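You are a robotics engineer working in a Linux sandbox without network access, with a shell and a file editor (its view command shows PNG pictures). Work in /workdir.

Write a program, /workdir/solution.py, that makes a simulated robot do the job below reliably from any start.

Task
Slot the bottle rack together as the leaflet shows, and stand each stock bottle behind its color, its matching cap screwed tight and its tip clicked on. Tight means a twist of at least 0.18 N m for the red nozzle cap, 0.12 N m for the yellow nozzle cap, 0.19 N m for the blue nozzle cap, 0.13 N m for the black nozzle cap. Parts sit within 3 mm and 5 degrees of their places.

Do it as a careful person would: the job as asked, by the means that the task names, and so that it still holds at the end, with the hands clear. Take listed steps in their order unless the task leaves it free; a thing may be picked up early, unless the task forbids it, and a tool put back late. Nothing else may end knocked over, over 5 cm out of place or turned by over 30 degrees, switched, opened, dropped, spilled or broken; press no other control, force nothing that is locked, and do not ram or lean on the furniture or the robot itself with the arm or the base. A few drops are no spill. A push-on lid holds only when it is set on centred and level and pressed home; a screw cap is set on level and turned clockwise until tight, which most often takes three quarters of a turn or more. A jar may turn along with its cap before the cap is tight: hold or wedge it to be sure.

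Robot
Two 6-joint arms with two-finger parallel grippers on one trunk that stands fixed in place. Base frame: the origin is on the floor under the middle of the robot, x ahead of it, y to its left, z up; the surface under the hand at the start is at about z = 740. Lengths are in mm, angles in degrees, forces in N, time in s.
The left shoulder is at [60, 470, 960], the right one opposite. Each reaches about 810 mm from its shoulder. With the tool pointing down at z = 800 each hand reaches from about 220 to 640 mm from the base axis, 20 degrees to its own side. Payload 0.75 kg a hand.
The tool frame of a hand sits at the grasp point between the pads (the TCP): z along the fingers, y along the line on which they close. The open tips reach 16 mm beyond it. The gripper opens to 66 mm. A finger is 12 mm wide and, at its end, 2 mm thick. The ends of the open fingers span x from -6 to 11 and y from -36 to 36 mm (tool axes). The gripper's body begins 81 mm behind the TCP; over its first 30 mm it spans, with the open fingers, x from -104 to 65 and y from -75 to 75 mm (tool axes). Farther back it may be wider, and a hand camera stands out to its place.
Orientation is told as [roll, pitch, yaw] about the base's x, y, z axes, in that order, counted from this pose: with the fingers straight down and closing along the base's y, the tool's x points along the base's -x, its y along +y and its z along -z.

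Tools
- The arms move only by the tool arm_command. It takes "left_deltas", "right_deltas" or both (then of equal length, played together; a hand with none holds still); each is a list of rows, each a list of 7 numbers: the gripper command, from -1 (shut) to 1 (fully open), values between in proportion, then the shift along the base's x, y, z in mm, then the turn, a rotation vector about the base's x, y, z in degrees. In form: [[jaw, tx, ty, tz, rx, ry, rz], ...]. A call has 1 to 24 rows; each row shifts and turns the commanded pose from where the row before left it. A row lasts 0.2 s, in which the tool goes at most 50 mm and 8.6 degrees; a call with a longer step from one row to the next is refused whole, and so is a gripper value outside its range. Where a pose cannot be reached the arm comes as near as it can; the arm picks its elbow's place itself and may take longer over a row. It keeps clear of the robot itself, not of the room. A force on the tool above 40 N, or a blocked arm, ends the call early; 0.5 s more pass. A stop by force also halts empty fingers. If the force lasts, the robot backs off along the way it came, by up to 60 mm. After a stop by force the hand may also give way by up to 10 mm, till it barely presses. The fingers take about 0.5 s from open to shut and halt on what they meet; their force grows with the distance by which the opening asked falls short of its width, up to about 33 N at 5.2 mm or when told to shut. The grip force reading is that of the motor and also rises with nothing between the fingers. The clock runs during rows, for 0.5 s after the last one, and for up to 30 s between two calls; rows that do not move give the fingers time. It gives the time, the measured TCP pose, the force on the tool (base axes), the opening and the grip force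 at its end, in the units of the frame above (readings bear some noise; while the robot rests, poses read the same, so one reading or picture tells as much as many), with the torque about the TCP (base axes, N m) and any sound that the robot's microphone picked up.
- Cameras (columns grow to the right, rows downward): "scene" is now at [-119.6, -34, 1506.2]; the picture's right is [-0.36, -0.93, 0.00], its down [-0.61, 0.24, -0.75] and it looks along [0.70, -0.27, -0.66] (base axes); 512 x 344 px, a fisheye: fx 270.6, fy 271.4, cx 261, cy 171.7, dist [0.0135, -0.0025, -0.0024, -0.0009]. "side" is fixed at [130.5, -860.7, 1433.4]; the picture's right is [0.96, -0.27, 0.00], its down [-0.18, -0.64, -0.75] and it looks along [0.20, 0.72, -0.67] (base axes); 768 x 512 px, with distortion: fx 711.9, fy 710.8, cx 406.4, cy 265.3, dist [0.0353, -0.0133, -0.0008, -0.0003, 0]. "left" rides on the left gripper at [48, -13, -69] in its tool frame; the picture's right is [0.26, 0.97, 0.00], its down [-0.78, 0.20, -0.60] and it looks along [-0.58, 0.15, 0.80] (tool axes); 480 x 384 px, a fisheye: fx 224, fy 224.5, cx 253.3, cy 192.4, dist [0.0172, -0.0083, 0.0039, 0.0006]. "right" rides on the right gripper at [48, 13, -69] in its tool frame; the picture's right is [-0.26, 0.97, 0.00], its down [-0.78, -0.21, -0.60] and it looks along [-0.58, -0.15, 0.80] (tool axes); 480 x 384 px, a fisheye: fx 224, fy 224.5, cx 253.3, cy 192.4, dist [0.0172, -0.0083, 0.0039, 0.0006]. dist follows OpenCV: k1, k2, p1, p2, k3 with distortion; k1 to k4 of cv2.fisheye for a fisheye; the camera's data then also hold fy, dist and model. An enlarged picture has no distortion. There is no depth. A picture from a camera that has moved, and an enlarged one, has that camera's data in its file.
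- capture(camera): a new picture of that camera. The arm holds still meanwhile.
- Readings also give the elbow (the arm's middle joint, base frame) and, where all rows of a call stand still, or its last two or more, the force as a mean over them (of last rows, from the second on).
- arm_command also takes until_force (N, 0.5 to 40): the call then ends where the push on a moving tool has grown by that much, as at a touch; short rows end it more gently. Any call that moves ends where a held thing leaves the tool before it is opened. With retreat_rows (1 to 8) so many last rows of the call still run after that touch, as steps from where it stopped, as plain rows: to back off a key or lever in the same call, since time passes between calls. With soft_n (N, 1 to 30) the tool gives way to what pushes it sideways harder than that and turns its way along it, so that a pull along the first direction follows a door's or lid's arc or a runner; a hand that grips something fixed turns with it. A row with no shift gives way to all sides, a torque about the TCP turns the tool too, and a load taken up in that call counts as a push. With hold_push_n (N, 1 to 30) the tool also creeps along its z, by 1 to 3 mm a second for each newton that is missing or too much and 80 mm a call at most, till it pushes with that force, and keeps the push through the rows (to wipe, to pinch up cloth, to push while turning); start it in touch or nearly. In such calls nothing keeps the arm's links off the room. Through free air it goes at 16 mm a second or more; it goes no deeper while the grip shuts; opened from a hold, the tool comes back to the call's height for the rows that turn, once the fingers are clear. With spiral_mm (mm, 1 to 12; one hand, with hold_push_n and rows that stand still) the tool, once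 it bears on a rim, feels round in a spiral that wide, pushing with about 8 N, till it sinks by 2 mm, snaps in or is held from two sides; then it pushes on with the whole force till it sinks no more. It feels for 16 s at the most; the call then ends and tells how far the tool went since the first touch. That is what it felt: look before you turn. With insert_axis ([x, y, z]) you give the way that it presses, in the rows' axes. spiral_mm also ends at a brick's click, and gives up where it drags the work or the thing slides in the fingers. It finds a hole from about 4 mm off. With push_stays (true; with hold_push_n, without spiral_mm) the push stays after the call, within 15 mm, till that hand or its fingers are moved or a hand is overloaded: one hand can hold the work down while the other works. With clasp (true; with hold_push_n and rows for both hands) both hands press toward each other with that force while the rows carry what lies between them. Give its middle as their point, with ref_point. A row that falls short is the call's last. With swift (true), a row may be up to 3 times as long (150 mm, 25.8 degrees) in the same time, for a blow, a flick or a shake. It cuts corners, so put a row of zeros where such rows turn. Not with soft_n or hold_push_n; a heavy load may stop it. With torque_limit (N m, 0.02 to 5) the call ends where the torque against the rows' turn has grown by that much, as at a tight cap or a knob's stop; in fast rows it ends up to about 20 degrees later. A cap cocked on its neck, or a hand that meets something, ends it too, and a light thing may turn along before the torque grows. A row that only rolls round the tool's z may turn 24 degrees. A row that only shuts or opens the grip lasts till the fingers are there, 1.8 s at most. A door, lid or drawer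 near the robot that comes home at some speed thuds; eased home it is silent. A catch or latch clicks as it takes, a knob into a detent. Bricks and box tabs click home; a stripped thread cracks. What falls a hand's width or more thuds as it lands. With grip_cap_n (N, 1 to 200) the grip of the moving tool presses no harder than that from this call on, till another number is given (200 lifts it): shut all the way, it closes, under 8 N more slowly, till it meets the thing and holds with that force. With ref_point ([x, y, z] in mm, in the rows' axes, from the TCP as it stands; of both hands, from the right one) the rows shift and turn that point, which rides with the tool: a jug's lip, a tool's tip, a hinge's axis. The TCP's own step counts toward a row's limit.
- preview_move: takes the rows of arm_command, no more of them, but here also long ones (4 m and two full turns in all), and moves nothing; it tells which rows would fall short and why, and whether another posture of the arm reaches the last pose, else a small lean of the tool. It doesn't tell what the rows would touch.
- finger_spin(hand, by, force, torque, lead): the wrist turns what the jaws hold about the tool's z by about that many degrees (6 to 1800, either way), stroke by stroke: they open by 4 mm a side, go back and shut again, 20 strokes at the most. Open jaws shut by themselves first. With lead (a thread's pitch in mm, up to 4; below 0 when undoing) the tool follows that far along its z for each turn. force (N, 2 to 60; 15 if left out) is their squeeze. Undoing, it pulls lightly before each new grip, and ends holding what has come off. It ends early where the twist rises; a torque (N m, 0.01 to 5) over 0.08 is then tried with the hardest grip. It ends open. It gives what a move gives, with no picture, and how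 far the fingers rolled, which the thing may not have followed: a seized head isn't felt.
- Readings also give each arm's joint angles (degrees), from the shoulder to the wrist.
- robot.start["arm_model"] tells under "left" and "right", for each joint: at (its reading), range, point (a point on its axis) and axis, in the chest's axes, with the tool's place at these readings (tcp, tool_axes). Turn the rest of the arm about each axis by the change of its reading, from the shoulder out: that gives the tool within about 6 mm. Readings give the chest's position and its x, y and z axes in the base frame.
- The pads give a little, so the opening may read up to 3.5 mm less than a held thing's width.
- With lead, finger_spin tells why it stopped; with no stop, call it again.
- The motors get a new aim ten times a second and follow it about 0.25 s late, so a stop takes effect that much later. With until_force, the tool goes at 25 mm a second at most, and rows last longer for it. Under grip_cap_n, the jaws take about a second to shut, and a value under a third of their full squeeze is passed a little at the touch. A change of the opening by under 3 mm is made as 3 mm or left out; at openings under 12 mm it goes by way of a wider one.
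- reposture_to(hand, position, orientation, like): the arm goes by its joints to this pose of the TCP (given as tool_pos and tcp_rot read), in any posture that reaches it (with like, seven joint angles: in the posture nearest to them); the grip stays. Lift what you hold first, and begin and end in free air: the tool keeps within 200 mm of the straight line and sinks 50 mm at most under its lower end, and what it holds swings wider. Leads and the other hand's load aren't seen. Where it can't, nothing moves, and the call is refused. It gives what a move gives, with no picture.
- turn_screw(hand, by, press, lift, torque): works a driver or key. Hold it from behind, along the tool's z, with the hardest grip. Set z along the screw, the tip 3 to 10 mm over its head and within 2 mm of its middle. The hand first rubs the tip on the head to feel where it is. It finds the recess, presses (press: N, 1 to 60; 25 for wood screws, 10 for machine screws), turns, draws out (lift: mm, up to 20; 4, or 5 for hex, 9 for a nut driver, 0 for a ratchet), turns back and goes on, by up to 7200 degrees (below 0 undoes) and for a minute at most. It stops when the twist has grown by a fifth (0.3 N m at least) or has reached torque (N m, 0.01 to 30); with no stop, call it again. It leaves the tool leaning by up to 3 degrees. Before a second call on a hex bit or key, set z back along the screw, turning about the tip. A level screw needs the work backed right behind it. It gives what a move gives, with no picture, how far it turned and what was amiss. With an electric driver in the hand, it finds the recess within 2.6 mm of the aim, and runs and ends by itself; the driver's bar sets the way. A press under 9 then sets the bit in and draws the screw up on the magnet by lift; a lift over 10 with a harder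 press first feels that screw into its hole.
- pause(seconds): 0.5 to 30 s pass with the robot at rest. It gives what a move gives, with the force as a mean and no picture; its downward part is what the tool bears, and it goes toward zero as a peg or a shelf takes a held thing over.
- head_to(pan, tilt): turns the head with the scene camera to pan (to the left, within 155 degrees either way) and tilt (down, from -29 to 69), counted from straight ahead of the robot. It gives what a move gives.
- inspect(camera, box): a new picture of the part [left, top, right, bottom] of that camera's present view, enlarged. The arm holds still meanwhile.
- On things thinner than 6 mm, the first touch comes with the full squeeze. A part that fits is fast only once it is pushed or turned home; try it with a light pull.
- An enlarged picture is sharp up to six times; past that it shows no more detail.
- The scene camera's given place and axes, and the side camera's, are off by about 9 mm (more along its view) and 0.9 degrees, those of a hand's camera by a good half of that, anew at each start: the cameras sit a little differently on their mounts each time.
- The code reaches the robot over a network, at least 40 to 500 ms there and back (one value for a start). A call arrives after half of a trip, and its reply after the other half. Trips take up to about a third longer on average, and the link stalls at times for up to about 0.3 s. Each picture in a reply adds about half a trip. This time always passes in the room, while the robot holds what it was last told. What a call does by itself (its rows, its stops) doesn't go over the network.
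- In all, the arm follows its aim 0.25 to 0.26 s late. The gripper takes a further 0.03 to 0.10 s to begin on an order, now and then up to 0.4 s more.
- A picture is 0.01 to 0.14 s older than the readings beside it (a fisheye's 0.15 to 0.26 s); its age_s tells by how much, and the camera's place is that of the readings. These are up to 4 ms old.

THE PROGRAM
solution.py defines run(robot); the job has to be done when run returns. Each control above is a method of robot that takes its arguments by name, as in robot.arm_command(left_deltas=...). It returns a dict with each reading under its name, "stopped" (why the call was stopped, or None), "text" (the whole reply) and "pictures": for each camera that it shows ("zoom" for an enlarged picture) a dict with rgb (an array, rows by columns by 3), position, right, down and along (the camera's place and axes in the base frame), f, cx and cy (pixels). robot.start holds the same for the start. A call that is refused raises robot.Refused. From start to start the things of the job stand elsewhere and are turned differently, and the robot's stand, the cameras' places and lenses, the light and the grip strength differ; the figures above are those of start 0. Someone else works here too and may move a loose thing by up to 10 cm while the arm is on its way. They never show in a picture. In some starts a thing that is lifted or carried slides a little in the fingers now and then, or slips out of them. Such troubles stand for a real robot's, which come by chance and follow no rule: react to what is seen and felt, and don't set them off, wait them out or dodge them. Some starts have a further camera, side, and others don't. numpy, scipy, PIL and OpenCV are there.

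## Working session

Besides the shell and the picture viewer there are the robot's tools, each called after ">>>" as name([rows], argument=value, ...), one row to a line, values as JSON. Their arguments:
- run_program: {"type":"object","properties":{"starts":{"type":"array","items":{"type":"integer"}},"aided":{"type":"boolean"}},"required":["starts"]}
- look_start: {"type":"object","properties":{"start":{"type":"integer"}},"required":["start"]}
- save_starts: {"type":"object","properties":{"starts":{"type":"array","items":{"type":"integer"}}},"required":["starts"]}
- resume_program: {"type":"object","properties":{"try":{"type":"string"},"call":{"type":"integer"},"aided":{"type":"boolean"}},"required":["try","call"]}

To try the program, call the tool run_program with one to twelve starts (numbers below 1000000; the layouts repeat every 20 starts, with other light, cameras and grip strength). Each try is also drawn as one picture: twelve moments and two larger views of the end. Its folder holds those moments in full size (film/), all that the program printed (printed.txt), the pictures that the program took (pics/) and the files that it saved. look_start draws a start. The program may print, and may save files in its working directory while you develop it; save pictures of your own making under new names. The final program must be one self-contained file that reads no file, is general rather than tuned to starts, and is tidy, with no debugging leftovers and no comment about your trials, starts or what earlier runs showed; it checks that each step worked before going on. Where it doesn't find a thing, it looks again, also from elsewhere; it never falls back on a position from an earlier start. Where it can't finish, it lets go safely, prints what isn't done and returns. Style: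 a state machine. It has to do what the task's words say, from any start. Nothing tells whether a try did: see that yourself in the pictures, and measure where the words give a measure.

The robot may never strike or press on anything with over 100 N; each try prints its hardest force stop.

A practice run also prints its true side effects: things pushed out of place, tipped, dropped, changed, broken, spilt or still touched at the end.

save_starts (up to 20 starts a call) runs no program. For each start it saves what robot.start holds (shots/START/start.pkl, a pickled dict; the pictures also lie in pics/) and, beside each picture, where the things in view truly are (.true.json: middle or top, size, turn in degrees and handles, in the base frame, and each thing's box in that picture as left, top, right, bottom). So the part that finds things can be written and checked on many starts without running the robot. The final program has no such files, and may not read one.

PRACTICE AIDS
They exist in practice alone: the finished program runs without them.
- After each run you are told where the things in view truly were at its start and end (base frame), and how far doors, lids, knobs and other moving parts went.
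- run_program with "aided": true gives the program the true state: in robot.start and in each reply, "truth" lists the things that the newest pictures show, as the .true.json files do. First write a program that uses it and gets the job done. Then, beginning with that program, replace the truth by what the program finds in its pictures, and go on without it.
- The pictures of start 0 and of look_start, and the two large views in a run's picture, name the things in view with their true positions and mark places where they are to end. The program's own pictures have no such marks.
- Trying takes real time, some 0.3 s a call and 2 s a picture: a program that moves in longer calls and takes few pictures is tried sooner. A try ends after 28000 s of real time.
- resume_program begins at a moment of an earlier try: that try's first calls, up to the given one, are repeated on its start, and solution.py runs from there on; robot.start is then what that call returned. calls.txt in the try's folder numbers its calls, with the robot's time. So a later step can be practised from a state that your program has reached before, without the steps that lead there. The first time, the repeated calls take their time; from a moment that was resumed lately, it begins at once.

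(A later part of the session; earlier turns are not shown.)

```bash
cd /workdir; cat src/c_vision.py
```

```text
# ---------------------------------------------------------------- pictures

class View:
    """One picture with its lens; T is the camera's place as the robot reports it."""

    def __init__(self, picture, cast=(0.0, 0.0)):
        self.rgb = np.ascontiguousarray(picture["rgb"])
        self.height, self.width = self.rgb.shape[:2]
        u, _, vt = np.linalg.svd(np.c_[picture["right"], picture["down"], picture["along"]])
        self.T = pose(picture["position"], u @ vt)
        self.focal = vec(picture["f"], picture.get("fy", picture["f"]))
        self.centre = vec(picture["cx"], picture["cy"])
        self.fisheye = picture.get("model") == "fisheye"
        self.dist = np.array(picture["dist"], float) if self.fisheye else None
        smooth = cv2.GaussianBlur(self.rgb.astype(np.float32), (0, 0), 0.6)
        red, green, blue = np.moveaxis(np.log(smooth + 8), 2, 0)
        light = (red + green + blue) / 3
        self.level = float(np.percentile(light[::3, ::3], 90))
        self.features = np.dstack([red - green - cast[0], blue - green - cast[1], light - self.level]).astype(np.float32)
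        self.tones = smooth

    def bent(self, theta):
        s = theta * theta
        k = self.dist
        return theta * (1 + s * (k[0] + s * (k[1] + s * (k[2] + s * k[3]))))

    def project(self, P):
        """Pixels of points given in the camera's frame."""
        if self.fisheye:
            r = np.hypot(P[..., 0], P[..., 1]) + 1e-9
            scale = self.bent(np.minimum(np.arctan2(r, P[..., 2]), 1.5)) / r
        else:
            scale = 1 / np.maximum(P[..., 2], 1e-3)
        return P[..., :2] * scale[..., None] * self.focal + self.centre

    def rays(self, uv):
        xy = (np.asarray(uv, float) - self.centre) / self.focal
        r = np.hypot(xy[..., 0], xy[..., 1]) + 1e-9
        theta = np.arctan(r)
        if self.fisheye:
            theta = r.copy()
            for _ in range(4):
                theta += r - self.bent(theta)
        return np.concatenate([xy * (np.sin(theta) / r)[..., None], np.cos(theta)[..., None]], -1)

    def shows(self, uv, margin=3):
        inside = (uv[..., 0] >= margin) & (uv[..., 0] < self.width - margin)
        inside &= (uv[..., 1] >= margin) & (uv[..., 1] < self.height - margin)
        if self.fisheye and self.width < 500:
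            inside &= np.linalg.norm(uv - self.centre, axis=-1) < 228 - margin
        return inside

    def sample(self, image, uv):
        grid = uv.reshape(-1, uv.shape[-2], 2).astype(np.float32)
        out = cv2.remap(image, grid[..., 0], grid[..., 1], cv2.INTER_LINEAR, borderMode=cv2.BORDER_REPLICATE)
        return out.reshape(*uv.shape[:-1], -1)

    @property
    def odds(self):
        if not hasattr(self, "_odds"):
            self._odds = material_odds(self.features, self.tones > 246)
        return self._odds

    def odds_at(self, uv, material):
        u = np.clip(np.rint(uv[..., 0]).astype(int), 0, self.width - 1)
        v = np.clip(np.rint(uv[..., 1]).astype(int), 0, self.height - 1)
        return self.odds[v, u, material]


# Mean and spread of each material in log(red/green), log(blue/green) and log brightness.
PALETTE = np.array([
    [0.20, -0.33, -0.30, 0.09, 0.13, 0.40],
    [0.40, -0.22, -1.10, 0.12, 0.13, 0.40],
    [1.15, 0.00, -0.95, 0.35, 0.18, 0.50],
    [0.20, -1.40, -0.70, 0.15, 0.50, 0.50],
    [-0.55, 0.70, -0.80, 0.25, 0.30, 0.50],
    [0.00, 0.00, -1.70, 0.10, 0.10, 0.45],
    [0.01, -0.02, -0.15, 0.04, 0.06, 0.35],
    [-0.08, 0.07, -0.35, 0.04, 0.05, 0.30]], np.float32)


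def material_odds(features, burnt):
    """For each pixel, the chance of each material; a burnt-out channel gives only a bound."""
    out = np.empty(features.shape[:2] + (len(PALETTE),), np.float32)
    glare = np.nonzero(burnt.any(-1))
    red, green, blue = burnt[glare].T
    may_be_higher, may_be_lower = np.c_[red, blue, red & False], np.c_[green, green, red | True]
    for k, row in enumerate(PALETTE):
        miss = (features - row[:3]) / row[3:]
        out[..., k] = (1 + (miss ** 2).sum(-1) / 6) ** -4.5 / row[3:].prod()
        miss = miss[glare]
        miss = np.where(np.where(miss < 0, may_be_higher, may_be_lower), 0.3 * miss, miss)
        out[..., k][glare] = (1 + (miss ** 2).sum(-1) / 6) ** -4.5 * (1.0 if k in (PINE, WHITE) else 0.1)
    return out / out.sum(-1, keepdims=True)


def colour_cast(picture):
    """The camera's tint, taken from the bright, nearly grey pixels."""
    view = View(picture)
    a, b, light = view.features[view.tones.max(-1) < 250].T
    bright = light > np.percentile(light, 80)
    tint = vec(0.03, -0.05)
    for reach in (0.2, 0.12, 0.06):
        grey = bright & (np.hypot(a - tint[0], b - tint[1]) < reach)
        if grey.sum() > 50:
            tint = vec(np.median(a[grey]), np.median(b[grey]))
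    return tint


# ---------------------------------------------------------------- fitting models to pictures

class Body:
    """Rigidly joined shapes at the pose T. `spread` is the doubt about that pose, in mm and
    degrees along the base axes, or None for a body that only hides others."""

    def __init__(self, parts, T, spread=None, rides=False):
        self.parts = parts if isinstance(parts, list) else [(parts, np.eye(4))]
        self.T, self.rides = T.copy(), rides
        self.spread = None if spread is None else np.array(spread, float)
        self.seen, self.agreement, self.doubt = 0, 0.0, None


def trace(bodies, eye, rays):
    """Distance, material, normal and body index of what each ray meets first."""
    depth, material = np.full(len(rays), np.inf), np.full(len(rays), OPEN)
    normal, owner = np.zeros((len(rays), 3)), np.full(len(rays), -1)
    for index, body in enumerate(bodies):
        for shape, place in body.parts:
            T = body.T @ place
            to_middle = apply(T, shape.middle) - eye
            gap = to_middle @ to_middle - shape.radius ** 2
            near = np.flatnonzero(rays @ to_middle > math.sqrt(gap)) if gap > 0 else np.arange(len(rays))
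            if len(near):
                t, m, n = shape.cast(apply(inv(T), eye), rays[near] @ T[:3, :3])
                first = t < depth[near]
                hit = near[first]
                depth[hit], material[hit], normal[hit], owner[hit] = t[first], m[first], n[first] @ T[:3, :3].T, index
    return depth, material, normal, owner


def visible_edges(view, camera, bodies, index, spacing=4.0, most=700):
    """Points of a body's edges that the view shows, with the materials on their two sides."""
    body, eye, to_camera = bodies[index], camera[:3, 3], inv(camera)
    points, tangents = [], []
    for shape, place in body.parts:
        T = body.T @ place
        p, t = shape.outline(apply(inv(T), eye))
        points.append(apply(T, p))
        tangents.append(t @ T[:3, :3].T)
    P, tangent = np.vstack(points), np.vstack(tangents)
    local = apply(to_camera, P)
    uv = view.project(local)
    along = view.project(apply(to_camera, P + tangent)) - uv
    length = np.linalg.norm(along, axis=1) + 1e-9
    share = np.minimum(length / spacing, 1) * view.shows(uv) * (local[:, 2] > 5)
    share *= min(1, 2 * most / max(share.sum(), 1))
    keep = np.flatnonzero(np.diff(np.floor(np.r_[0, np.cumsum(share)])) > 0)
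    P, uv = P[keep], uv[keep]
    across = np.c_[-along[keep, 1], along[keep, 0]] / length[keep, None]
    distance = np.linalg.norm(P - eye, axis=1)
    reach = np.maximum(1.3, 0.75 * view.focal[0] / distance)[:, None]
    rays = view.rays(np.vstack([uv - reach * across, uv + reach * across])) @ camera[:3, :3].T
    depth, material, normal, owner = (a.reshape(2, len(P), *a.shape[1:]) for a in trace(bodies, eye, rays))
    facing = np.abs((normal * rays.reshape(2, len(P), 3)).sum(-1))
    rim = (facing < 0.35) & (owner[::-1] != index)
    on_body = (owner == index) & (np.abs(depth - distance) < np.where(rim, 25, 12))
    clear = (depth > distance - 1.5) | (on_body & (rim | (depth > distance - 6)))
    crease = (material[0] != material[1]) | ((normal[0] * normal[1]).sum(-1) < 0.6)
    ends = rays.reshape(2, len(P), 3) * np.minimum(depth, 1e4)[..., None]
    crease |= (np.abs(((ends[0] - ends[1]) * normal).sum(-1)) > 1.5).any(0)
    glancing = (material == WALNUT) & (facing < 0.22)
    material[glancing] = SHEEN
    good = (on_body & ~glancing).any(0) & clear.all(0) & crease
    return {"local": apply(inv(body.T), P[good]), "across": across[good], "material": material[:, good],
            "rise": normal[1, good, 2] - normal[0, good, 2]}


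def edge_evidence(view, uv, edges, reach):
    """How much each offset along the normals looks like the expected edge."""
    across, (left, right) = edges["across"], edges["material"]
    offsets = np.arange(-reach - 3, reach + 3.5)
    line = uv[:, None] + offsets[:, None] * across[:, None]
    sideways = across[:, None, ::-1] * (1, -1)
    tones = sum(view.sample(view.tones, line + k * sideways) for k in (-1, 0, 1)) / 3
    change = (tones[:, 4:-2] - tones[:, 2:-4]) / ((tones[:, 5:-1] + tones[:, 1:-5]) / 2 + 12)
    light = change.mean(-1)
    strength = np.sqrt(light ** 2 + 2.0 * ((change - light[..., None]) ** 2).sum(-1))
    steep = np.linalg.norm(tones[:, 4:-2] - tones[:, 2:-4], axis=-1)

    def fits(own, other):
        chance = view.odds_at(line, np.minimum(np.where(own == OPEN, other, own), TABLE)[:, None])
        return np.where((own >= SHEEN)[:, None], 0.7, np.where((own == OPEN)[:, None], 1 - chance, chance))

    before, after = fits(left, right), fits(right, left)
    sides = (0.06 + (before[:, :-6] + before[:, 1:-5]) / 2) * (0.06 + (after[:, 6:] + after[:, 5:-1]) / 2)
    same = (left == right)[:, None]
    wrong_way = same & (np.abs(edges["rise"]) > 0.6)[:, None] & (light * edges["rise"][:, None] < 0)
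    score = sides * np.where(wrong_way, 0.3, 1.0) * strength / (strength + 0.12) * np.where(same, 0.7, 1.0)
    peak = np.zeros_like(steep, bool)
    peak[:, 1:-1] = (steep[:, 1:-1] >= steep[:, :-2]) & (steep[:, 1:-1] > steep[:, 2:])
    peak &= (strength > 0.03) & view.shows(line[:, 3:-3], 2)
    curve = np.ones_like(steep)
    curve[:, 1:-1] = 2 * steep[:, 1:-1] - steep[:, :-2] - steep[:, 2:]
    place = offsets[3:-3] + np.gradient(steep, axis=1) / np.maximum(curve, 1e-6)
    return np.where(peak, score, 0.0), np.where(peak, place, 0.0)


def skew_rows(gradient, arm):
    """Derivative of gradient . dP for a shift (mm) and a turn (degrees) with lever `arm`."""
    return np.c_[gradient, np.radians(np.cross(arm, gradient))]


def nudged(T, step, pivot):
    R = turn(step[3:])
    return pose(pivot + R @ (T[:3, 3] - pivot) + step[:3], R @ T[:3, :3])


def deviation(T, reference):
    return np.r_[T[:3, 3] - reference[:3, 3], rotvec(T[:3, :3] @ reference[:3, :3].T)]


def refine(views, camera, bodies, doubt=None, reaches=(8, 4, 2.5), anchors=None, noise=1.0):
    """Moves the camera and the free bodies until their edges lie on those in the views. `doubt` is the
    covariance of the camera, or of the camera and all free bodies. Returns the camera's pose and the
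    new covariance of all of them; each free body gets its pose and a verdict."""
    free = [k for k, body in enumerate(bodies) if body.spread is not None]
    anchors = list(anchors or [camera] + [bodies[k].T for k in free])
    size = 6 * (len(free) + 1)
    prior = np.diag(np.concatenate([np.full(6, 1e-3)] + [bodies[k].spread for k in free]) ** 2)
    if doubt is not None:
        prior[:len(doubt), :len(doubt)] = doubt
    prior = np.linalg.inv(prior)
    normal = prior
    for reach in reaches:
        found = []
        for k in free:
            bodies[k].seen, bodies[k].agreement = 0, 0.0
        for view in views:
            zoom = max(1.0, view.focal[0] / 400) if len(views) > 1 else 1.0
            for slot, k in enumerate(free, 1):
                edges = visible_edges(view, camera, bodies, k)
                if len(edges["local"]):
                    uv = view.project(apply(inv(camera) @ bodies[k].T, edges["local"]))
                    found.append((view, zoom, slot, edges, uv, *edge_evidence(view, uv, edges, math.ceil(reach * zoom) + 1)))
        for width in reach * vec(0.6, 0.45, 0.3, 0.25):
            normal = prior.copy()
            poses = [camera] + [bodies[k].T for k in free]
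            offset = np.concatenate([deviation(T, anchor) for T, anchor in zip(poses, anchors)])
            pull = -prior @ offset
            verdicts = []
            for view, zoom, slot, edges, uv, score, place in found:
                body, across = bodies[free[slot - 1]], edges["across"]
                P = apply(body.T, edges["local"])
                local = apply(inv(camera), P)
                now = view.project(local)
                miss = place - ((now - uv) * across).sum(1)[:, None]
                weight = score * np.exp(-0.5 * (miss / (width * zoom)) ** 2)
                rows, best = np.arange(len(P)), weight.argmax(1)
                miss, trust = miss[rows, best], weight[rows, best] / (weight.sum(1) + 0.08)
                verdicts.append((body, len(P), ((np.abs(miss) < 1.5 * zoom) & (score[rows, best] > 0.1)).sum()))
                gradient = np.stack([((view.project(local + 0.01 * e) - now) * across).sum(1) for e in np.eye(3)], 1)
                gradient = gradient @ camera[:3, :3].T / 0.01
                J = np.zeros((len(P), size))
                J[:, 6 * slot:6 * slot + 6] = skew_rows(gradient, P - body.T[:3, 3])
                if not body.rides:
                    J[:, :6] = -skew_rows(gradient, P - camera[:3, 3])
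                w = trust / (noise * zoom * max(1.0, width)) ** 2
                normal += (J.T * w) @ J
                pull += (J.T * w) @ miss
            step = np.linalg.solve(normal, pull)
            for slot, k in enumerate(free, 1):
                bodies[k].T = nudged(bodies[k].T, step[6 * slot:6 * slot + 6], bodies[k].T[:3, 3])
            moved = nudged(camera, step[:6], camera[:3, 3])
            carry = moved @ inv(camera)
            for k, body in enumerate(bodies):
                if body.rides:
                    body.T = carry @ body.T
                    if k in free:
                        anchors[free.index(k) + 1] = carry @ anchors[free.index(k) + 1]
            camera = moved
        for body, count, matched in verdicts:
            body.agreement = (body.agreement * body.seen + matched) / (body.seen + count)
            body.seen += count
    covariance = np.linalg.inv(normal)
    for slot, k in enumerate(free, 1):
        bodies[k].doubt = covariance[6 * slot:6 * slot + 6, 6 * slot:6 * slot + 6]
    return camera, covariance


def patches(view, camera, bodies, indices, count=260):
    """Points just inside the outlines of some bodies (sign 1) and just outside (sign -1)."""
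    points, materials, signs = [], [], []
    for k in indices:
        edges = visible_edges(view, camera, bodies, k)
        P = apply(bodies[k].T, edges["local"])
        if not len(P):
            continue
        uv, distance = view.project(apply(inv(camera), P)), np.linalg.norm(P - camera[:3, 3], axis=1)
        scale = np.maximum(view.focal[0] / distance, 1.0)[:, None]
        for side in (-1, 1):
            for mm in (1.5, 5.0):
                rays = view.rays(uv + side * mm * scale * edges["across"]) @ camera[:3, :3].T
                depth, material, _, owner = trace(bodies, camera[:3, 3], rays)
                own = edges["material"][int(side < 0)]
                inside = (owner == k) & (material < WHITE)
                outside = (owner < 0) & (own < WHITE)
                use = inside | outside
                points.append((camera[:3, 3] + rays * np.where(inside, depth, distance)[:, None])[use])
                materials.append(np.where(inside, material, own)[use])
                signs.append(np.where(inside, 1.0, -1.0)[use])
    if not points or not sum(map(len, points)):
        return np.zeros((0, 3)), np.zeros(0, int), np.zeros(0)
    points, materials, signs = np.vstack(points), np.concatenate(materials), np.concatenate(signs)
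    keep = np.random.default_rng(0).permutation(len(points))[:count]
    return points[keep], materials[keep], signs[keep]


def search(view, camera, marks, pivot, doubt, rounds=5, tries=900):
    """The shift and turn about `pivot`, drawn from the covariance `doubt`, that best lays the
    marks on their colours; and the share of marks that then agree."""
    points, materials, signs = marks
    if len(points) < 8:
        return np.zeros(6), 0.0
    rng = np.random.default_rng(1)
    weights = np.where(signs > 0, 1 / max((signs > 0).sum(), 1), -1 / max((signs < 0).sum(), 1))
    root, inverse = np.linalg.cholesky(doubt), np.linalg.inv(doubt)
    parents, scale = np.zeros((1, 6)), 1.0
    for _ in range(rounds):
        steps = parents[rng.integers(len(parents), size=tries)] + scale * rng.standard_normal((tries, 6)) @ root.T
        steps[:len(parents)] = parents
        R = Rotation.from_rotvec(steps[:, 3:], degrees=True).as_matrix()
        moved = (points - pivot) @ R.transpose(0, 2, 1) + (pivot + steps[:, None, :3] - camera[:3, 3])
        uv = view.project((moved @ camera[:3, :3]).astype(np.float32))
        agree = np.where(view.shows(uv, 0), view.odds_at(uv, materials), 0.3) @ weights
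        order = np.argsort(-agree + 0.004 * ((steps @ inverse) * steps).sum(1))
        parents, scale = steps[order[:10]], scale * 0.45
    return parents[0], float(agree[order[0]])


def stencil(shape, T, eye):
    """Marks on the shape as seen from the eye and on a rim around it: points, materials, weights."""
    middle = apply(T, shape.middle)
    ahead = unit(middle - eye)
    right = unit(np.cross(ahead, UP + (1e-3, 0, 0)))
    axes = np.array([right, np.cross(ahead, right)])
    offsets = apply(T, shape.outline(apply(inv(T), eye))[0]) - eye
    flat = offsets @ axes.T * (np.linalg.norm(middle - eye) / np.maximum(offsets @ ahead, 20))[:, None]
    step = max(1.5, math.sqrt(np.ptp(flat, axis=0).prod() / 400))
    grid = np.dstack(np.meshgrid(*[np.arange(low - 2.5 * step, high + 2.6 * step, step) for low, high in zip(flat.min(0), flat.max(0))]))
    beside = (middle + grid @ axes).reshape(-1, 3)
    rays = (beside - eye) / np.linalg.norm(beside - eye, axis=1, keepdims=True)
    depth, material, _ = shape.cast(apply(inv(T), eye), rays @ T[:3, :3])
    hit = np.isfinite(depth)
    rim = (cv2.dilate(hit.reshape(grid.shape[:2]).astype(np.uint8), np.ones((5, 5))).ravel() > 0) & ~hit
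    rng = np.random.default_rng(0)
    on, off = rng.permutation(np.flatnonzero(hit & (material <= WHITE)))[:70], rng.permutation(np.flatnonzero(rim))[:50]
    points = np.vstack([eye + rays[on] * depth[on, None], beside[off]])
    weights = np.where(material[on] == WHITE, 0.4, 1.0)
    return (points, np.r_[material[on], np.full(len(off), shape.material)],
            np.r_[weights / max(weights.sum(), 1), np.full(len(off), -1 / max(len(off), 1))])


def hidden_by(view, camera, bodies, coarse=3):
    """The pixels that the bodies cover."""
    uv = np.dstack(np.meshgrid(np.arange(0, view.width, coarse), np.arange(0, view.height, coarse))) + (coarse - 1) / 2
    depth = trace(bodies, camera[:3, 3], view.rays(uv.reshape(-1, 2)) @ camera[:3, :3].T)[0]
    mask = cv2.dilate(np.isfinite(depth).reshape(uv.shape[:2]).astype(np.uint8), np.ones((2, 2)), anchor=(0, 0))
    return np.kron(mask, np.ones((coarse, coarse), np.uint8))[:view.height, :view.width] > 0


def candidates(view, camera, shape, rest, spots, hidden, most):
    """The poses, of a shape that rests on the spots in any heading, that best match the colours."""
    eye, to_camera = camera[:3, 3], inv(camera).astype(np.float32)
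    rng = np.random.default_rng(0)

    def chance(points, materials):
        uv = view.project(points.astype(np.float32) @ to_camera[:3, :3].T + to_camera[:3, 3])
        u, v = (np.clip(np.rint(uv[..., k]).astype(int), 0, size - 1) for k, size in enumerate((view.width, view.height)))
        return np.where(view.shows(uv, 0) & ~hidden[v, u], view.odds[v, u, materials], 0.12)

    def polished(spot, yaw):
        points, materials, weights = stencil(shape, pose(spot, rot_z(yaw)) @ rest, eye)
        best = np.zeros(3)
        for scale in (1.0, 0.5, 0.25):
            tries = np.vstack([best, best + scale * rng.standard_normal((90, 3)) * (stride, stride, 180 / turns * (turns > 1))])
            flat = ((points - spot) @ (1, 1j, 0)) * np.exp(1j * np.radians(tries[:, 2:])) + tries[:, :1] + 1j * tries[:, 1:2]
            scores = chance(np.dstack([flat.real + spot[0], flat.imag + spot[1], points[:, 2] + 0 * flat.real]), materials) @ weights
            best = tries[scores.argmax()]
        return scores.max(), spot + (best[0], best[1], 0), yaw + best[2]

    def distinct(found, count):
        best = []
        for score, spot, yaw in sorted(found, key=lambda item: -item[0]):
            if len(best) < count and all(np.linalg.norm(spot - s) > 0.3 * shape.radius + 4 or abs(wrap(yaw - y)) > 100 for _, s, y in best):
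                best.append((score, spot, yaw))
        return best

    stride = spot_stride(shape)
    probes = apply(rest, shape.middle + 0.7 * (shape.points[::len(shape.points) // 16] - shape.middle)) * (0.15, 0.15, 1)
    paints = {shape.material} | {label[4] for label in getattr(shape, "labels", ())[1:]}
    promise = sum(chance(spots[:, None] + probes, paint) - 0.12 * (paint != shape.material) for paint in paints).mean(1)
    spots = spots[promise > min(0.3, 0.6 * promise.max(initial=0) + 0.05) - 0.12 * (len(paints) - 1)]
    if not len(spots):
        return []
    spots = spots[rng.permutation(len(spots))[:1500]]
    cells = np.floor(spots[:, :2] / (0.35 * np.linalg.norm(spots.mean(0) - eye)))
    turns = 1 if isinstance(shape, Turned) and rest[2, 2] > 0.99 else int(np.clip(shape.radius / 2, 16, 40))
    found = []
    for cell in np.unique(cells, axis=0):
        here = spots[(cells == cell).all(1)]
        for yaw in np.arange(turns) * 360 / turns:
            points, materials, weights = stencil(shape, pose(here.mean(0), rot_z(yaw)) @ rest, eye)
            scores = chance(here[:, None] + (points - here.mean(0)), materials) @ weights
            found += [(scores[k], here[k], yaw) for k in np.argsort(-scores)[:most] if scores[k] > 0.1]
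    found = [polished(spot, yaw) for _, spot, yaw in distinct(found, 2 * most + 10)]
    return [pose(spot, rot_z(yaw)) @ rest for _, spot, yaw in distinct(found, most)]


def spot_stride(shape):
    return float(np.clip(shape.radius / 10, 2.5, 10.0))
```

```bash
cd /workdir; cat src/d_arm.py src/e_world.py
```

```text
# ---------------------------------------------------------------- arms

FULL_OPENING = 66.0
ROW_MM, ROW_DEG, ROLL_DEG, ROWS = 49.0, 8.5, 20.0, 24
FRICTION = vec(0.24, 0.71, 0.44, 0.12, 0.13, 0.33)
SAG = vec(0.0, -1.1, -0.65, 0.0, 0.0, 0.0)
GIVE = vec(0.0, 0.19, 0.23, 0.0, 0.9, 0.0)
# What the readings may be off by: six joint offsets, shift and tilt of the shoulder, the camera's seat.
ARM_DOUBT = vec(0.8, 0.7, 0.6, 2.5, 1.5, 2.5, 3, 3, 4, 0.5, 0.5, 4, 4, 4.5, 0.4, 0.4, 0.4)


class Trouble(Exception):
    """A step did not work out; the state machine decides what to do next."""


class Link:
    """The robot's controls, with the newest readings and the sounds heard."""

    def __init__(self, robot):
        self.robot, self.reading = robot, robot.start

    def call(self, control, **arguments):
        try:
            reply = getattr(self.robot, control)(**arguments)
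        except self.robot.Refused as refusal:
            raise Trouble(f"{control} was refused: {refusal}")
        if "left_tool_pos" in reply:
            self.reading = reply
        return reply


class Arm:
    """One arm. Poses are true ones: the readings corrected by `error`, which the cameras calibrate."""

    def __init__(self, link, name):
        start = link.robot.start
        self.link, self.name = link, name
        self.chain = Chain(start["arm_model"][name], vec(*start["chest position"]))
        self.mount = inv(read_pose(start, name)) @ View(start["pictures"][name]).T
        self.cast = colour_cast(start["pictures"][name])
        self.error, self.doubt = np.zeros(len(ARM_DOUBT)), ARM_DOUBT
        self.jaw, self.held, self.grip = 1.0, None, None
        self.sag, self.way = SAG.copy(), np.zeros(6)
        self.aim, self.goal = self.q + self.sag, self.q

    @property
    def q(self):
        joints = read_joints(self.link.reading, self.name)
        exact = self.chain.solve(read_pose(self.link.reading, self.name), joints)
        return exact if exact is not None and np.abs(exact - joints).max() < 2 else joints

    def read(self, what):
        return self.link.reading[f"{self.name}_{what}"]

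    def footing(self, error):
        return nudged(np.eye(4), np.r_[error[6:11], 0], self.chain.shoulder)

    def tool(self, q=None, error=None):
        error = self.error if error is None else error
        return self.footing(error) @ self.chain.forward((self.q if q is None else q) + error[:6])

    def eye(self, error=None):
        """The camera in the tool's frame."""
        return nudged(self.mount, (self.error if error is None else error)[11:], self.mount[:3, 3])

    def camera(self, view, error=None):
        return self.tool(error=error) @ self.eye(error)

    def solve(self, T, near=None):
        q = self.chain.solve(inv(self.footing(self.error)) @ T, near)
        return None if q is None else q - self.error[:6]

    def comfortable(self, q):
        """Clear of the joints' limits, of a stretched elbow and of a straight wrist."""
        return (q is not None and self.chain.crook + 16 < q[2] < 160 and q[1] < 66 and abs(q[3]) < 80
                and 12 < abs(q[4]) and -98 < q[4] < 120 and abs(q[5]) < 170)

    def rows(self, aims):
        rows = []
        for first, last in zip([self.aim] + aims, aims):
            only_rolls = np.abs(last - first)[:5].max() < 1e-6
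            n = int(np.abs(last - first).max() / (ROLL_DEG if only_rolls else ROW_DEG)) + 1
            while True:
                poses = [self.chain.forward(first + (last - first) * k / n) for k in range(n + 1)]
                steps = np.array([deviation(b, a) for a, b in zip(poses, poses[1:])])
                if only_rolls or (np.linalg.norm(steps.reshape(-1, 2, 3), axis=2) < (ROW_MM, ROW_DEG)).all():
                    break
                n += 1
            rows += [[float(self.jaw), *step] for step in steps.tolist()]
        return rows

    def send(self, aims, **options):
        """Plays the joint aims. Returns why the arm stopped early, or None."""
        rows = self.rows(aims)
        calls = math.ceil(len(rows) / ROWS)
        for k in range(calls):
            part = rows[k * len(rows) // calls:(k + 1) * len(rows) // calls]
            stopped = self.link.call("arm_command", **{self.name + "_deltas": part}, **options)["stopped"]
            if stopped:
                self.lose_track()
                return stopped
        self.aim = aims[-1]
        return None

    def lose_track(self):
        """After a stop, the arm aims at where it stands."""
        self.aim, self.goal, self.way = self.q, self.q, np.zeros(6)

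    def follow(self, path, touching=False, **options):
        """Goes through the joint angles of the path, leading each joint by its sag and friction."""
        aims, aim, last, way = [], self.aim, self.goal if touching else self.q, self.way
        for q in path:
            moves = np.abs(q - last) > 0.03
            way = np.where(moves, np.sign(q - last), way)
            aim = np.where(moves, q + self.sag + way * FRICTION, aim)
            last = np.where(moves, q, last)
            aims.append(aim)
        before = self.q
        stopped = self.send(aims, **options)
        if not stopped:
            self.way, self.goal = way, last
            if not touching:
                driven = np.abs(last - before) > 0.03
                self.sag = self.sag + np.where(driven, 0.6, 0.0) * np.clip(last - self.q, -1, 1)
        return stopped

    def line(self, start, end, near, pace=40.0):
        """Joint angles along a straight line, in steps of at most `pace`; None where the arm can't."""
        swing = rotvec(end[:3, :3] @ start[:3, :3].T)
        ahead = [unit(T[:3, 1] * (1, 1, 0) + 1e-9) for T in (start, end)]
        short = wrap(heading(ahead[1]) - heading(ahead[0])) if np.linalg.norm(swing) > 30 else 0.0
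        for about_z in (short, short - math.copysign(360, short)):
            tilt = rotvec(rot_z(-about_z) @ end[:3, :3] @ start[:3, :3].T)
            shift = end[:3, 3] - start[:3, 3]
            n = int(max(np.linalg.norm(shift) / pace, (abs(about_z) + np.linalg.norm(tilt)) / 8.0)) + 1
            path, q = [], near
            for share in np.arange(1, n + 1) / n:
                T = pose(start[:3, 3] + shift * share, rot_z(about_z * share) @ turn(tilt * share) @ start[:3, :3])
                before, q = q, self.solve(T, q)
                if q is None or np.abs(q - before).max() > 40 or abs(q[5]) > 173:
                    break
                path.append(q)
            else:
                return path
        return None

    def route(self, poses, pace=40.0, near=None):
        near = self.q if near is None else near
        path, start = [], self.tool(near)
        for end in poses:
            leg = self.line(start, end, near, pace)
            if leg is None:
                return None
            path, start, near = path + leg, end, leg[-1]
        return path

    def move(self, *poses, pace=40.0, touching=False, **options):
        """Straight lines through the poses; in touch with something, from the last goal on."""
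        path = self.route(poses, pace, self.goal if touching else None)
        if path is None:
            raise Trouble(f"the {self.name} arm can't get to {poses[-1][:3, 3].round()}")
        return self.follow(path + path[-1:], touching, **options)

    def bearing(self, q, force):
        """The aim with which the tool, held up at q, bears straight down with that force."""
        torque = np.degrees(self.chain.jacobian(q)[2]) * -force / 1000
        way = np.where(np.abs(GIVE * torque) > 0.1, np.sign(torque), self.way)
        return q + self.sag + GIVE * torque + way * FRICTION

    def settle(self, T, within=0.5, point=(0, 0, 0), tries=6):
        """Corrects until `point` of the tool is that near its place, seen from above. Returns the miss."""
        for attempt in range(tries + 1):
            now = self.tool()
            miss = apply(T, point) - apply(now, point)
            twist = rotvec(T[:3, :3] @ now[:3, :3].T)
            if attempt == tries or (np.hypot(*miss[:2]) < within and abs(miss[2]) < 1 + 2 * within
                                    and np.abs(twist).max() < 0.3 + within):
                return miss
            J = self.chain.jacobian(self.q)
            J[:3] += np.radians(np.cross(J[3:].T, now[:3, :3] @ vec(*point))).T
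            weight = vec(1, 1, 0.3, 0.6, 0.6, 1.0)
            stiff = vec(1.5, 2.0, 1.5, 0.3, 0.3, 0.3) * (np.linalg.norm(miss) < 2.5)
            A = np.vstack([J * weight[:, None], np.diag(stiff)])
            step = np.linalg.lstsq(A, np.r_[np.r_[miss, twist] * weight, np.zeros(6)], rcond=None)[0]
            self.follow([self.q + step])

    def set_opening(self, opening, **options):
        self.jaw = float(np.clip(2 * opening / FULL_OPENING - 1, -1, 1))
        return self.send([self.aim], **options)

    def repost(self, T):
        """Goes to T by the joints, which also tells exactly where the arm aims."""
        aim = self.solve(T) + SAG
        target = self.chain.forward(aim)
        self.link.call("reposture_to", hand=self.name, position=target[:3, 3].tolist(),
                       orientation=pose_angles(target).tolist(), like=np.insert(aim, 2, 0.0).tolist())
        self.aim, self.goal, self.sag, self.way = aim, self.q, SAG.copy(), np.zeros(6)

    def picture(self):
        return View(self.link.call("capture", camera=self.name)["pictures"][self.name], self.cast)

    def fingers(self):
        return Body(fingers_shape(round(max(self.read("opening"), 0.5)), 1.0), self.tool(), rides=True)


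class Head:
    """The scene camera."""

    def __init__(self, link):
        self.link, self.cast = link, colour_cast(link.robot.start["pictures"]["scene"])
        self.error, self.doubt = np.zeros(6), vec(6, 6, 10, 0.7, 0.7, 0.7)

    def camera(self, view, error=None):
        return view.T @ nudged(np.eye(4), self.error if error is None else error, np.zeros(3))

    def panorama(self, low, high, tilt=52.0, focal=850.0, tile=(170, 114)):
        """Enlarged pictures of the table between two corners, joined into one view."""
        self.link.call("head_to", pan=5.0, tilt=tilt)
        whole = View(self.link.call("capture", camera="scene")["pictures"]["scene"])
        corners = np.array([(x, y, z) for x in np.linspace(low[0], high[0], 5) for y in np.linspace(low[1], high[1], 5)
                            for z in (TABLE_TOP, TABLE_TOP + 120)])
        local = apply(inv(whole.T), corners)
        uv = np.clip(whole.project(local), 0, (whole.width, whole.height))
        flat = local[:, :2] / local[:, 2:] * focal
        origin, size = flat.min(0), np.ptp(flat, axis=0).astype(int)
        rays = np.dstack([*np.meshgrid(*[(origin[k] + np.arange(size[k])) / focal for k in (0, 1)]), np.ones(size[::-1])])
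        rgb, depth = np.zeros((*size[::-1], 3), np.uint8), np.zeros(size[::-1], np.float32)
        counts = np.ceil(np.ptp(uv, axis=0) / (0.9 * np.array(tile))).astype(int)
        for cell in np.ndindex(*counts):
            middle = uv.min(0) + np.ptp(uv, axis=0) * (np.array(cell) + 0.5) / counts
            corner = np.clip(middle - np.array(tile) / 2, 0, vec(whole.width, whole.height) - tile).astype(int)
            part = self.link.call("inspect", camera="scene", box=[*corner.tolist(), *(corner + tile).tolist()])
            part = View(part["pictures"]["zoom"])
            at = part.project(rays @ (whole.T[:3, :3].T @ part.T[:3, :3])).astype(np.float32)
            inside = np.minimum(at, (part.width - 1, part.height - 1) - at).min(-1)
            tones, usual = cv2.remap(part.rgb, at[..., 0], at[..., 1], cv2.INTER_CUBIC), whole.sample(whole.tones, whole.project(rays[::4, ::4]))
            fair = (inside[::4, ::4] > 0) & (np.maximum(usual.max(-1), tones[::4, ::4].max(-1)) < 240) & (usual.min(-1) > 40)
            gain = np.median(usual[fair].sum(-1) / (tones[::4, ::4][fair].sum(-1) + 1)) if fair.sum() > 100 else 1.0
            rgb[inside > depth] = np.minimum(tones[inside > depth] * gain, 255)
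            depth = np.maximum(depth, inside)
        right, down, along = whole.T[:3, :3].T
        return View({"rgb": rgb, "position": whole.T[:3, 3], "right": right, "down": down, "along": along,
                     "f": focal, "cx": -origin[0], "cy": -origin[1]}, self.cast)


# ---------------------------------------------------------------- what stands where

TABLE_TOP, MAT_TOP = 740.0, 748.0
PLANAR = [0, 1, 5]
CAMERA_SLACK = np.diag(vec(0.5, 0.5, 0.5, 0.15, 0.15, 0.15) ** 2)


def levelled(T, before):
    """The pose T with the height and tilt that the thing had before."""
    change = T[:3, :3] @ before[:3, :3].T
    return pose((T[0, 3], T[1, 3], before[2, 3]), rot_z(heading(change[:, 0])) @ before[:3, :3])


def covariance(spread, R=np.eye(3), lever=np.zeros(3)):
    """The covariance, in the base axes, of a pose that shifts along and turns about the axes R,
    which meet `lever` away from it."""
    axes = block_diag(R, R)
    axes[:3, 3:] = np.radians(np.cross(R.T, lever)).T
    return axes @ np.diag(np.square(spread)) @ axes.T


class Thing:
    """A part of the job. It rests by itself at `own`, or sits on a host at `seat`."""

    def __init__(self, kind, colour, shape, T=None):
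        self.kind, self.colour, self.shape = kind, colour, shape
        self.name = f"{colour} {kind}" if colour else kind
        self.own, self.host, self.seat, self.riders = T, None, None, []
        self.round = isinstance(shape, Turned)

    @property
    def T(self):
        return self.own if self.host is None else self.host.T @ self.seat

    @property
    def middle(self):
        return apply(self.T, self.shape.middle)

    @property
    def stands(self):
        return self.T[2, 2] > 0.9

    def put(self, T):
        if self.host is None:
            self.own = T
        else:
            self.seat = inv(self.host.T) @ T

    def mount(self, host, seat):
        self.unmount()
        self.host, self.seat = host, seat
        host.riders.append(self)

    def unmount(self):
        if self.host is not None:
            self.own = self.T
            self.host.riders.remove(self)
            self.host = None

    def parts(self, without=()):
        """Its shape and those of all that it carries."""
        return [(self.shape, np.eye(4))] + [(shape, rider.seat @ place) for rider in self.riders if rider not in without
                                            for shape, place in rider.parts(without)]

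    def rests(self):
        """The ways in which it can rest on a level top, with its middle over the origin; standing first."""
        ways = [np.eye(3)] + ([rot_y(90)] if self.round else [] if self.kind == "base" else [rot_x(90), rot_x(-90)])
        return [pose(np.r_[-(R @ self.shape.middle)[:2], -round((self.shape.points @ R[2]).min() - 0.2) if k else 0], R)
                for k, R in enumerate(ways)]


class Table:
    """A map of the bare table top and of the leaflet behind the work, made from a view from the head."""

    CELL, LOW, HIGH = 3.0, vec(150, -600), vec(820, 780)

    def __init__(self, view, camera, things):
        xs, ys = (np.arange(self.LOW[k], self.HIGH[k], self.CELL) for k in (0, 1))
        grid = np.dstack([*np.meshgrid(xs, ys, indexing="ij"), np.full((len(xs), len(ys)), TABLE_TOP)])
        uv = view.project(apply(inv(camera), grid))
        looks = view.sample(cv2.GaussianBlur(view.features, (0, 0), 1.2), uv)
        base = next(thing for thing in things if thing.kind == "base")

        def covered(some):
            mask = hidden_by(view, camera, [Body(thing.shape, thing.T) for thing in some], 4).astype(np.float32)
            return cv2.dilate(view.sample(mask, uv)[..., 0], np.ones((5, 5))) > 0

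        reach = base.shape.gap(apply(inv(base.T), grid.reshape(-1, 3))).reshape(uv.shape[:2])
        under = (covered([base]) & (reach < 60)) | (reach < 18)
        miss = looks - np.median(looks[~under & (reach < 70)], axis=0)
        change = cv2.morphologyEx(looks, cv2.MORPH_GRADIENT, np.ones((3, 3))).max(-1)
        even = change < max(0.075, 2.5 * np.median(change[~under & (reach < 70)]))
        bare = even & (np.hypot(miss[..., 0], miss[..., 1]) < 0.09) & (miss[..., 2] > -0.55) & view.shows(uv)
        bare = cv2.morphologyEx((bare | under).astype(np.uint8), cv2.MORPH_OPEN, np.ones((7, 7)))
        _, labels = cv2.connectedComponents(bare, connectivity=4)
        bare = (labels == np.bincount(labels[reach < 10]).argmax()).astype(np.uint8)
        self.bare = cv2.dilate(cv2.morphologyEx(bare, cv2.MORPH_CLOSE, np.ones((9, 9))), np.ones((3, 3))) > 0
        self.space = self.CELL * (cv2.distanceTransform(np.pad(self.bare, 1).astype(np.uint8), cv2.DIST_L2, 5)[1:-1, 1:-1] - 0.5)
        ahead = self.bare | covered([thing for thing in things if thing is not base])
        last = np.where(ahead.any(0), len(xs) - 1 - ahead[::-1].argmax(0), len(xs) - 1)
        self.far = median_filter(xs[last], 15)

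    def index(self, points):
        cell = np.rint((np.asarray(points)[..., :2] - self.LOW) / self.CELL).astype(int)
        return tuple(np.moveaxis(np.clip(cell, 0, np.array(self.bare.shape) - 1), -1, 0))

    def room(self, points):
        """How far the bare top reaches around the points."""
        return self.space[self.index(points)]

    def floor(self, points):
        return np.where(self.bare[self.index(points)], TABLE_TOP, MAT_TOP)

    def before_leaflet(self, points):
        far = self.far[self.index(points)[1]]
        return np.where(far < self.HIGH[0] - 20, far + 0.25 * (points[..., 2] - TABLE_TOP) - points[..., 0], 1e3)


def spots_around(centre, reach, thing):
    """A grid of places for a thing's middle; `reach` is a radius or half the sides of a box."""
    step = spot_stride(thing.shape)
    half = np.ones(2) * reach
    offsets = np.dstack(np.meshgrid(*[np.arange(-h, h + step, step) for h in half])).reshape(-1, 2)
    if np.isscalar(reach):
        offsets = offsets[np.linalg.norm(offsets, axis=1) <= reach]
    return np.asarray(centre[:2]) + offsets


def find(view, camera, thing, spots, others, rests=None, count=1, hidden=None):
    """The best poses for the thing on the spots, each with a verdict from 0 to 1."""
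    hidden = hidden_by(view, camera, others) if hidden is None else hidden
    found = []
    for rest in rests or thing.rests():
        for T in candidates(view, camera, thing.shape, rest, spots, hidden, 2 * count + 2):
            body = Body(thing.shape, T, vec(6, 6, 0.5, 0.3, 0.3, 8))
            refine([view], camera, [body] + others, None, (8, 5, 3, 2.5))
            points, materials, weights = stencil(thing.shape, body.T, camera[:3, 3])
            uv = view.project(apply(inv(camera), points))
            open_to_view = view.shows(uv, 0) & (view.sample(hidden.astype(np.float32), uv[None]).ravel() < 0.5)
            inside = open_to_view & (weights > 0)
            colour = view.odds_at(uv[open_to_view], materials[open_to_view]) @ weights[open_to_view] / max(weights[inside].sum(), 0.5)
            if body.seen >= 8:
                found.append((math.sqrt(max(colour, 0) * body.agreement * body.seen / (body.seen + 3)), levelled(body.T, T)))
    best = []
    for verdict, T in sorted(found, key=lambda item: -item[0]):
        if all(np.linalg.norm(apply(T, thing.shape.middle) - apply(U, thing.shape.middle)) > 25 for _, U in best):
            best.append((verdict, T))
    return best[:count]


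def in_sight(view, camera, T, shape, farthest=1500.0):
    local = apply(inv(camera) @ T, shape.middle)
    distance = np.linalg.norm(local)
    slack = 0.6 * shape.radius * view.focal[0] / max(distance, 1.0)
    return local[2] > -shape.radius and distance < farthest and bool(view.shows(view.project(local), -slack))


def matched(bodies):
    return sum(body.seen * (body.agreement - 0.4) for body in bodies if body.spread is not None)


class Survey:
    """A Kalman filter over the errors of arms and head and the places of the untouched things."""

    def __init__(self, eyes, things):
        self.blocks, spreads = {}, []
        for owner in eyes + things:
            spread = owner.doubt if owner in eyes else vec(30, 30, 6)
            self.blocks[owner] = np.arange(len(spread)) + sum(map(len, spreads))
            spreads.append(spread)
        self.P = np.diag(np.concatenate(spreads) ** 2)

    def correct(self, H, S, offset, posterior):
        gain = self.P @ H.T @ np.linalg.inv(S)
        step = gain @ offset
        self.P = self.P - gain @ (S - posterior) @ gain.T
        for owner, block in self.blocks.items():
            if isinstance(owner, Thing):
                owner.own = pose(owner.own[:3, 3] + (*step[block][:2], 0), rot_z(step[block][2]) @ owner.own[:3, :3])
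            else:
                owner.error = owner.error + step[block]

    def seat_camera(self, arm, view):
        """Finds how the camera sits on the hand, from the outline of the open fingers."""
        block, expected = self.blocks[arm][11:], arm.eye()
        H = np.eye(len(self.P))[block]
        S = H @ self.P @ H.T + 1e-3 * np.eye(6)
        fingers = Body(fingers_shape(round(arm.read("opening"), 1)), np.eye(4), np.full(6, 0.01))
        step, _ = search(view, expected, patches(view, expected, [fingers], [0]), expected[:3, 3], S, rounds=6)
        camera = inv(nudged(np.eye(4), step, expected[:3, 3])) @ expected
        camera, posterior = refine([view], camera, [fingers], S, (6, 3, 2), [expected, np.eye(4)], noise=1.5)
        if fingers.agreement < 0.5:
            return False
        self.correct(H, S, deviation(camera, expected), posterior[:6, :6])
        return True

    def absorb(self, eye, view, things, farthest=1500.0):
        """Takes in one picture. Returns the things that it confirmed."""
        expected = eye.camera(view)
        around = [thing for thing in things if in_sight(view, expected, thing.T, thing.shape)]
        marks = [thing for thing in around if thing in self.blocks and in_sight(view, expected, thing.T, thing.shape, farthest)]
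        lever = np.stack([deviation(eye.camera(view, eye.error + 0.01 * e), expected) / 0.01 for e in np.eye(len(eye.error))], 1)
        starts = [expected]
        while marks:
            H = np.zeros((6 * len(marks) + 6, len(self.P)))
            H[:6, self.blocks[eye]] = lever
            for slot, thing in enumerate(marks, 1):
                H[6 * slot + np.array(PLANAR), self.blocks[thing]] = 1
            S = H @ self.P @ H.T + block_diag(CAMERA_SLACK, *[covariance(footing_spread(0.3, 0.2))] * len(marks))

            def scene(camera):
                bodies = [Body(thing.shape, thing.T, np.ones(6) if thing in marks else None) for thing in marks + [t for t in around if t not in marks]]
                if isinstance(eye, Arm):
                    bodies.append(eye.fingers())
                    bodies[-1].T = camera @ inv(expected) @ bodies[-1].T
                return bodies

            if len(starts) == 1:
                spread = S[:6, :6] + np.diag([S[6, 6], S[7, 7], 1, 0, 0, 0]).clip(0, 150)
                step, _ = search(view, expected, patches(view, expected, scene(expected), range(len(marks))), expected[:3, 3], spread, rounds=7)
                starts.append(inv(nudged(np.eye(4), step, expected[:3, 3])) @ expected)
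            fits = []
            for start in starts:
                bodies = scene(start)
                fits.append((bodies, *refine([view], start, bodies, S, (10, 6, 4, 2.5), [expected] + [t.T for t in marks], noise=2.0)))
            bodies, camera, posterior = max(fits, key=lambda fit: matched(fit[0]))
            good = [thing for thing, body in zip(marks, bodies) if body.seen >= 8 and body.agreement > 0.6]
            if len(good) == len(marks):
                offset = np.concatenate([deviation(camera, expected)] + [deviation(b.T, t.T) for t, b in zip(marks, bodies)])
                if offset @ np.linalg.solve(S, offset) > 60 + 8 * len(marks):
                    return []
                self.correct(H, S, offset, posterior)
                return marks
            marks, starts = good, [camera, expected]
        return []


def footing_spread(shift, twist):
    """How far a standing thing may be from where it is thought to be."""
    return vec(shift, shift, 0.5, 0.3, 0.3, twist)
```

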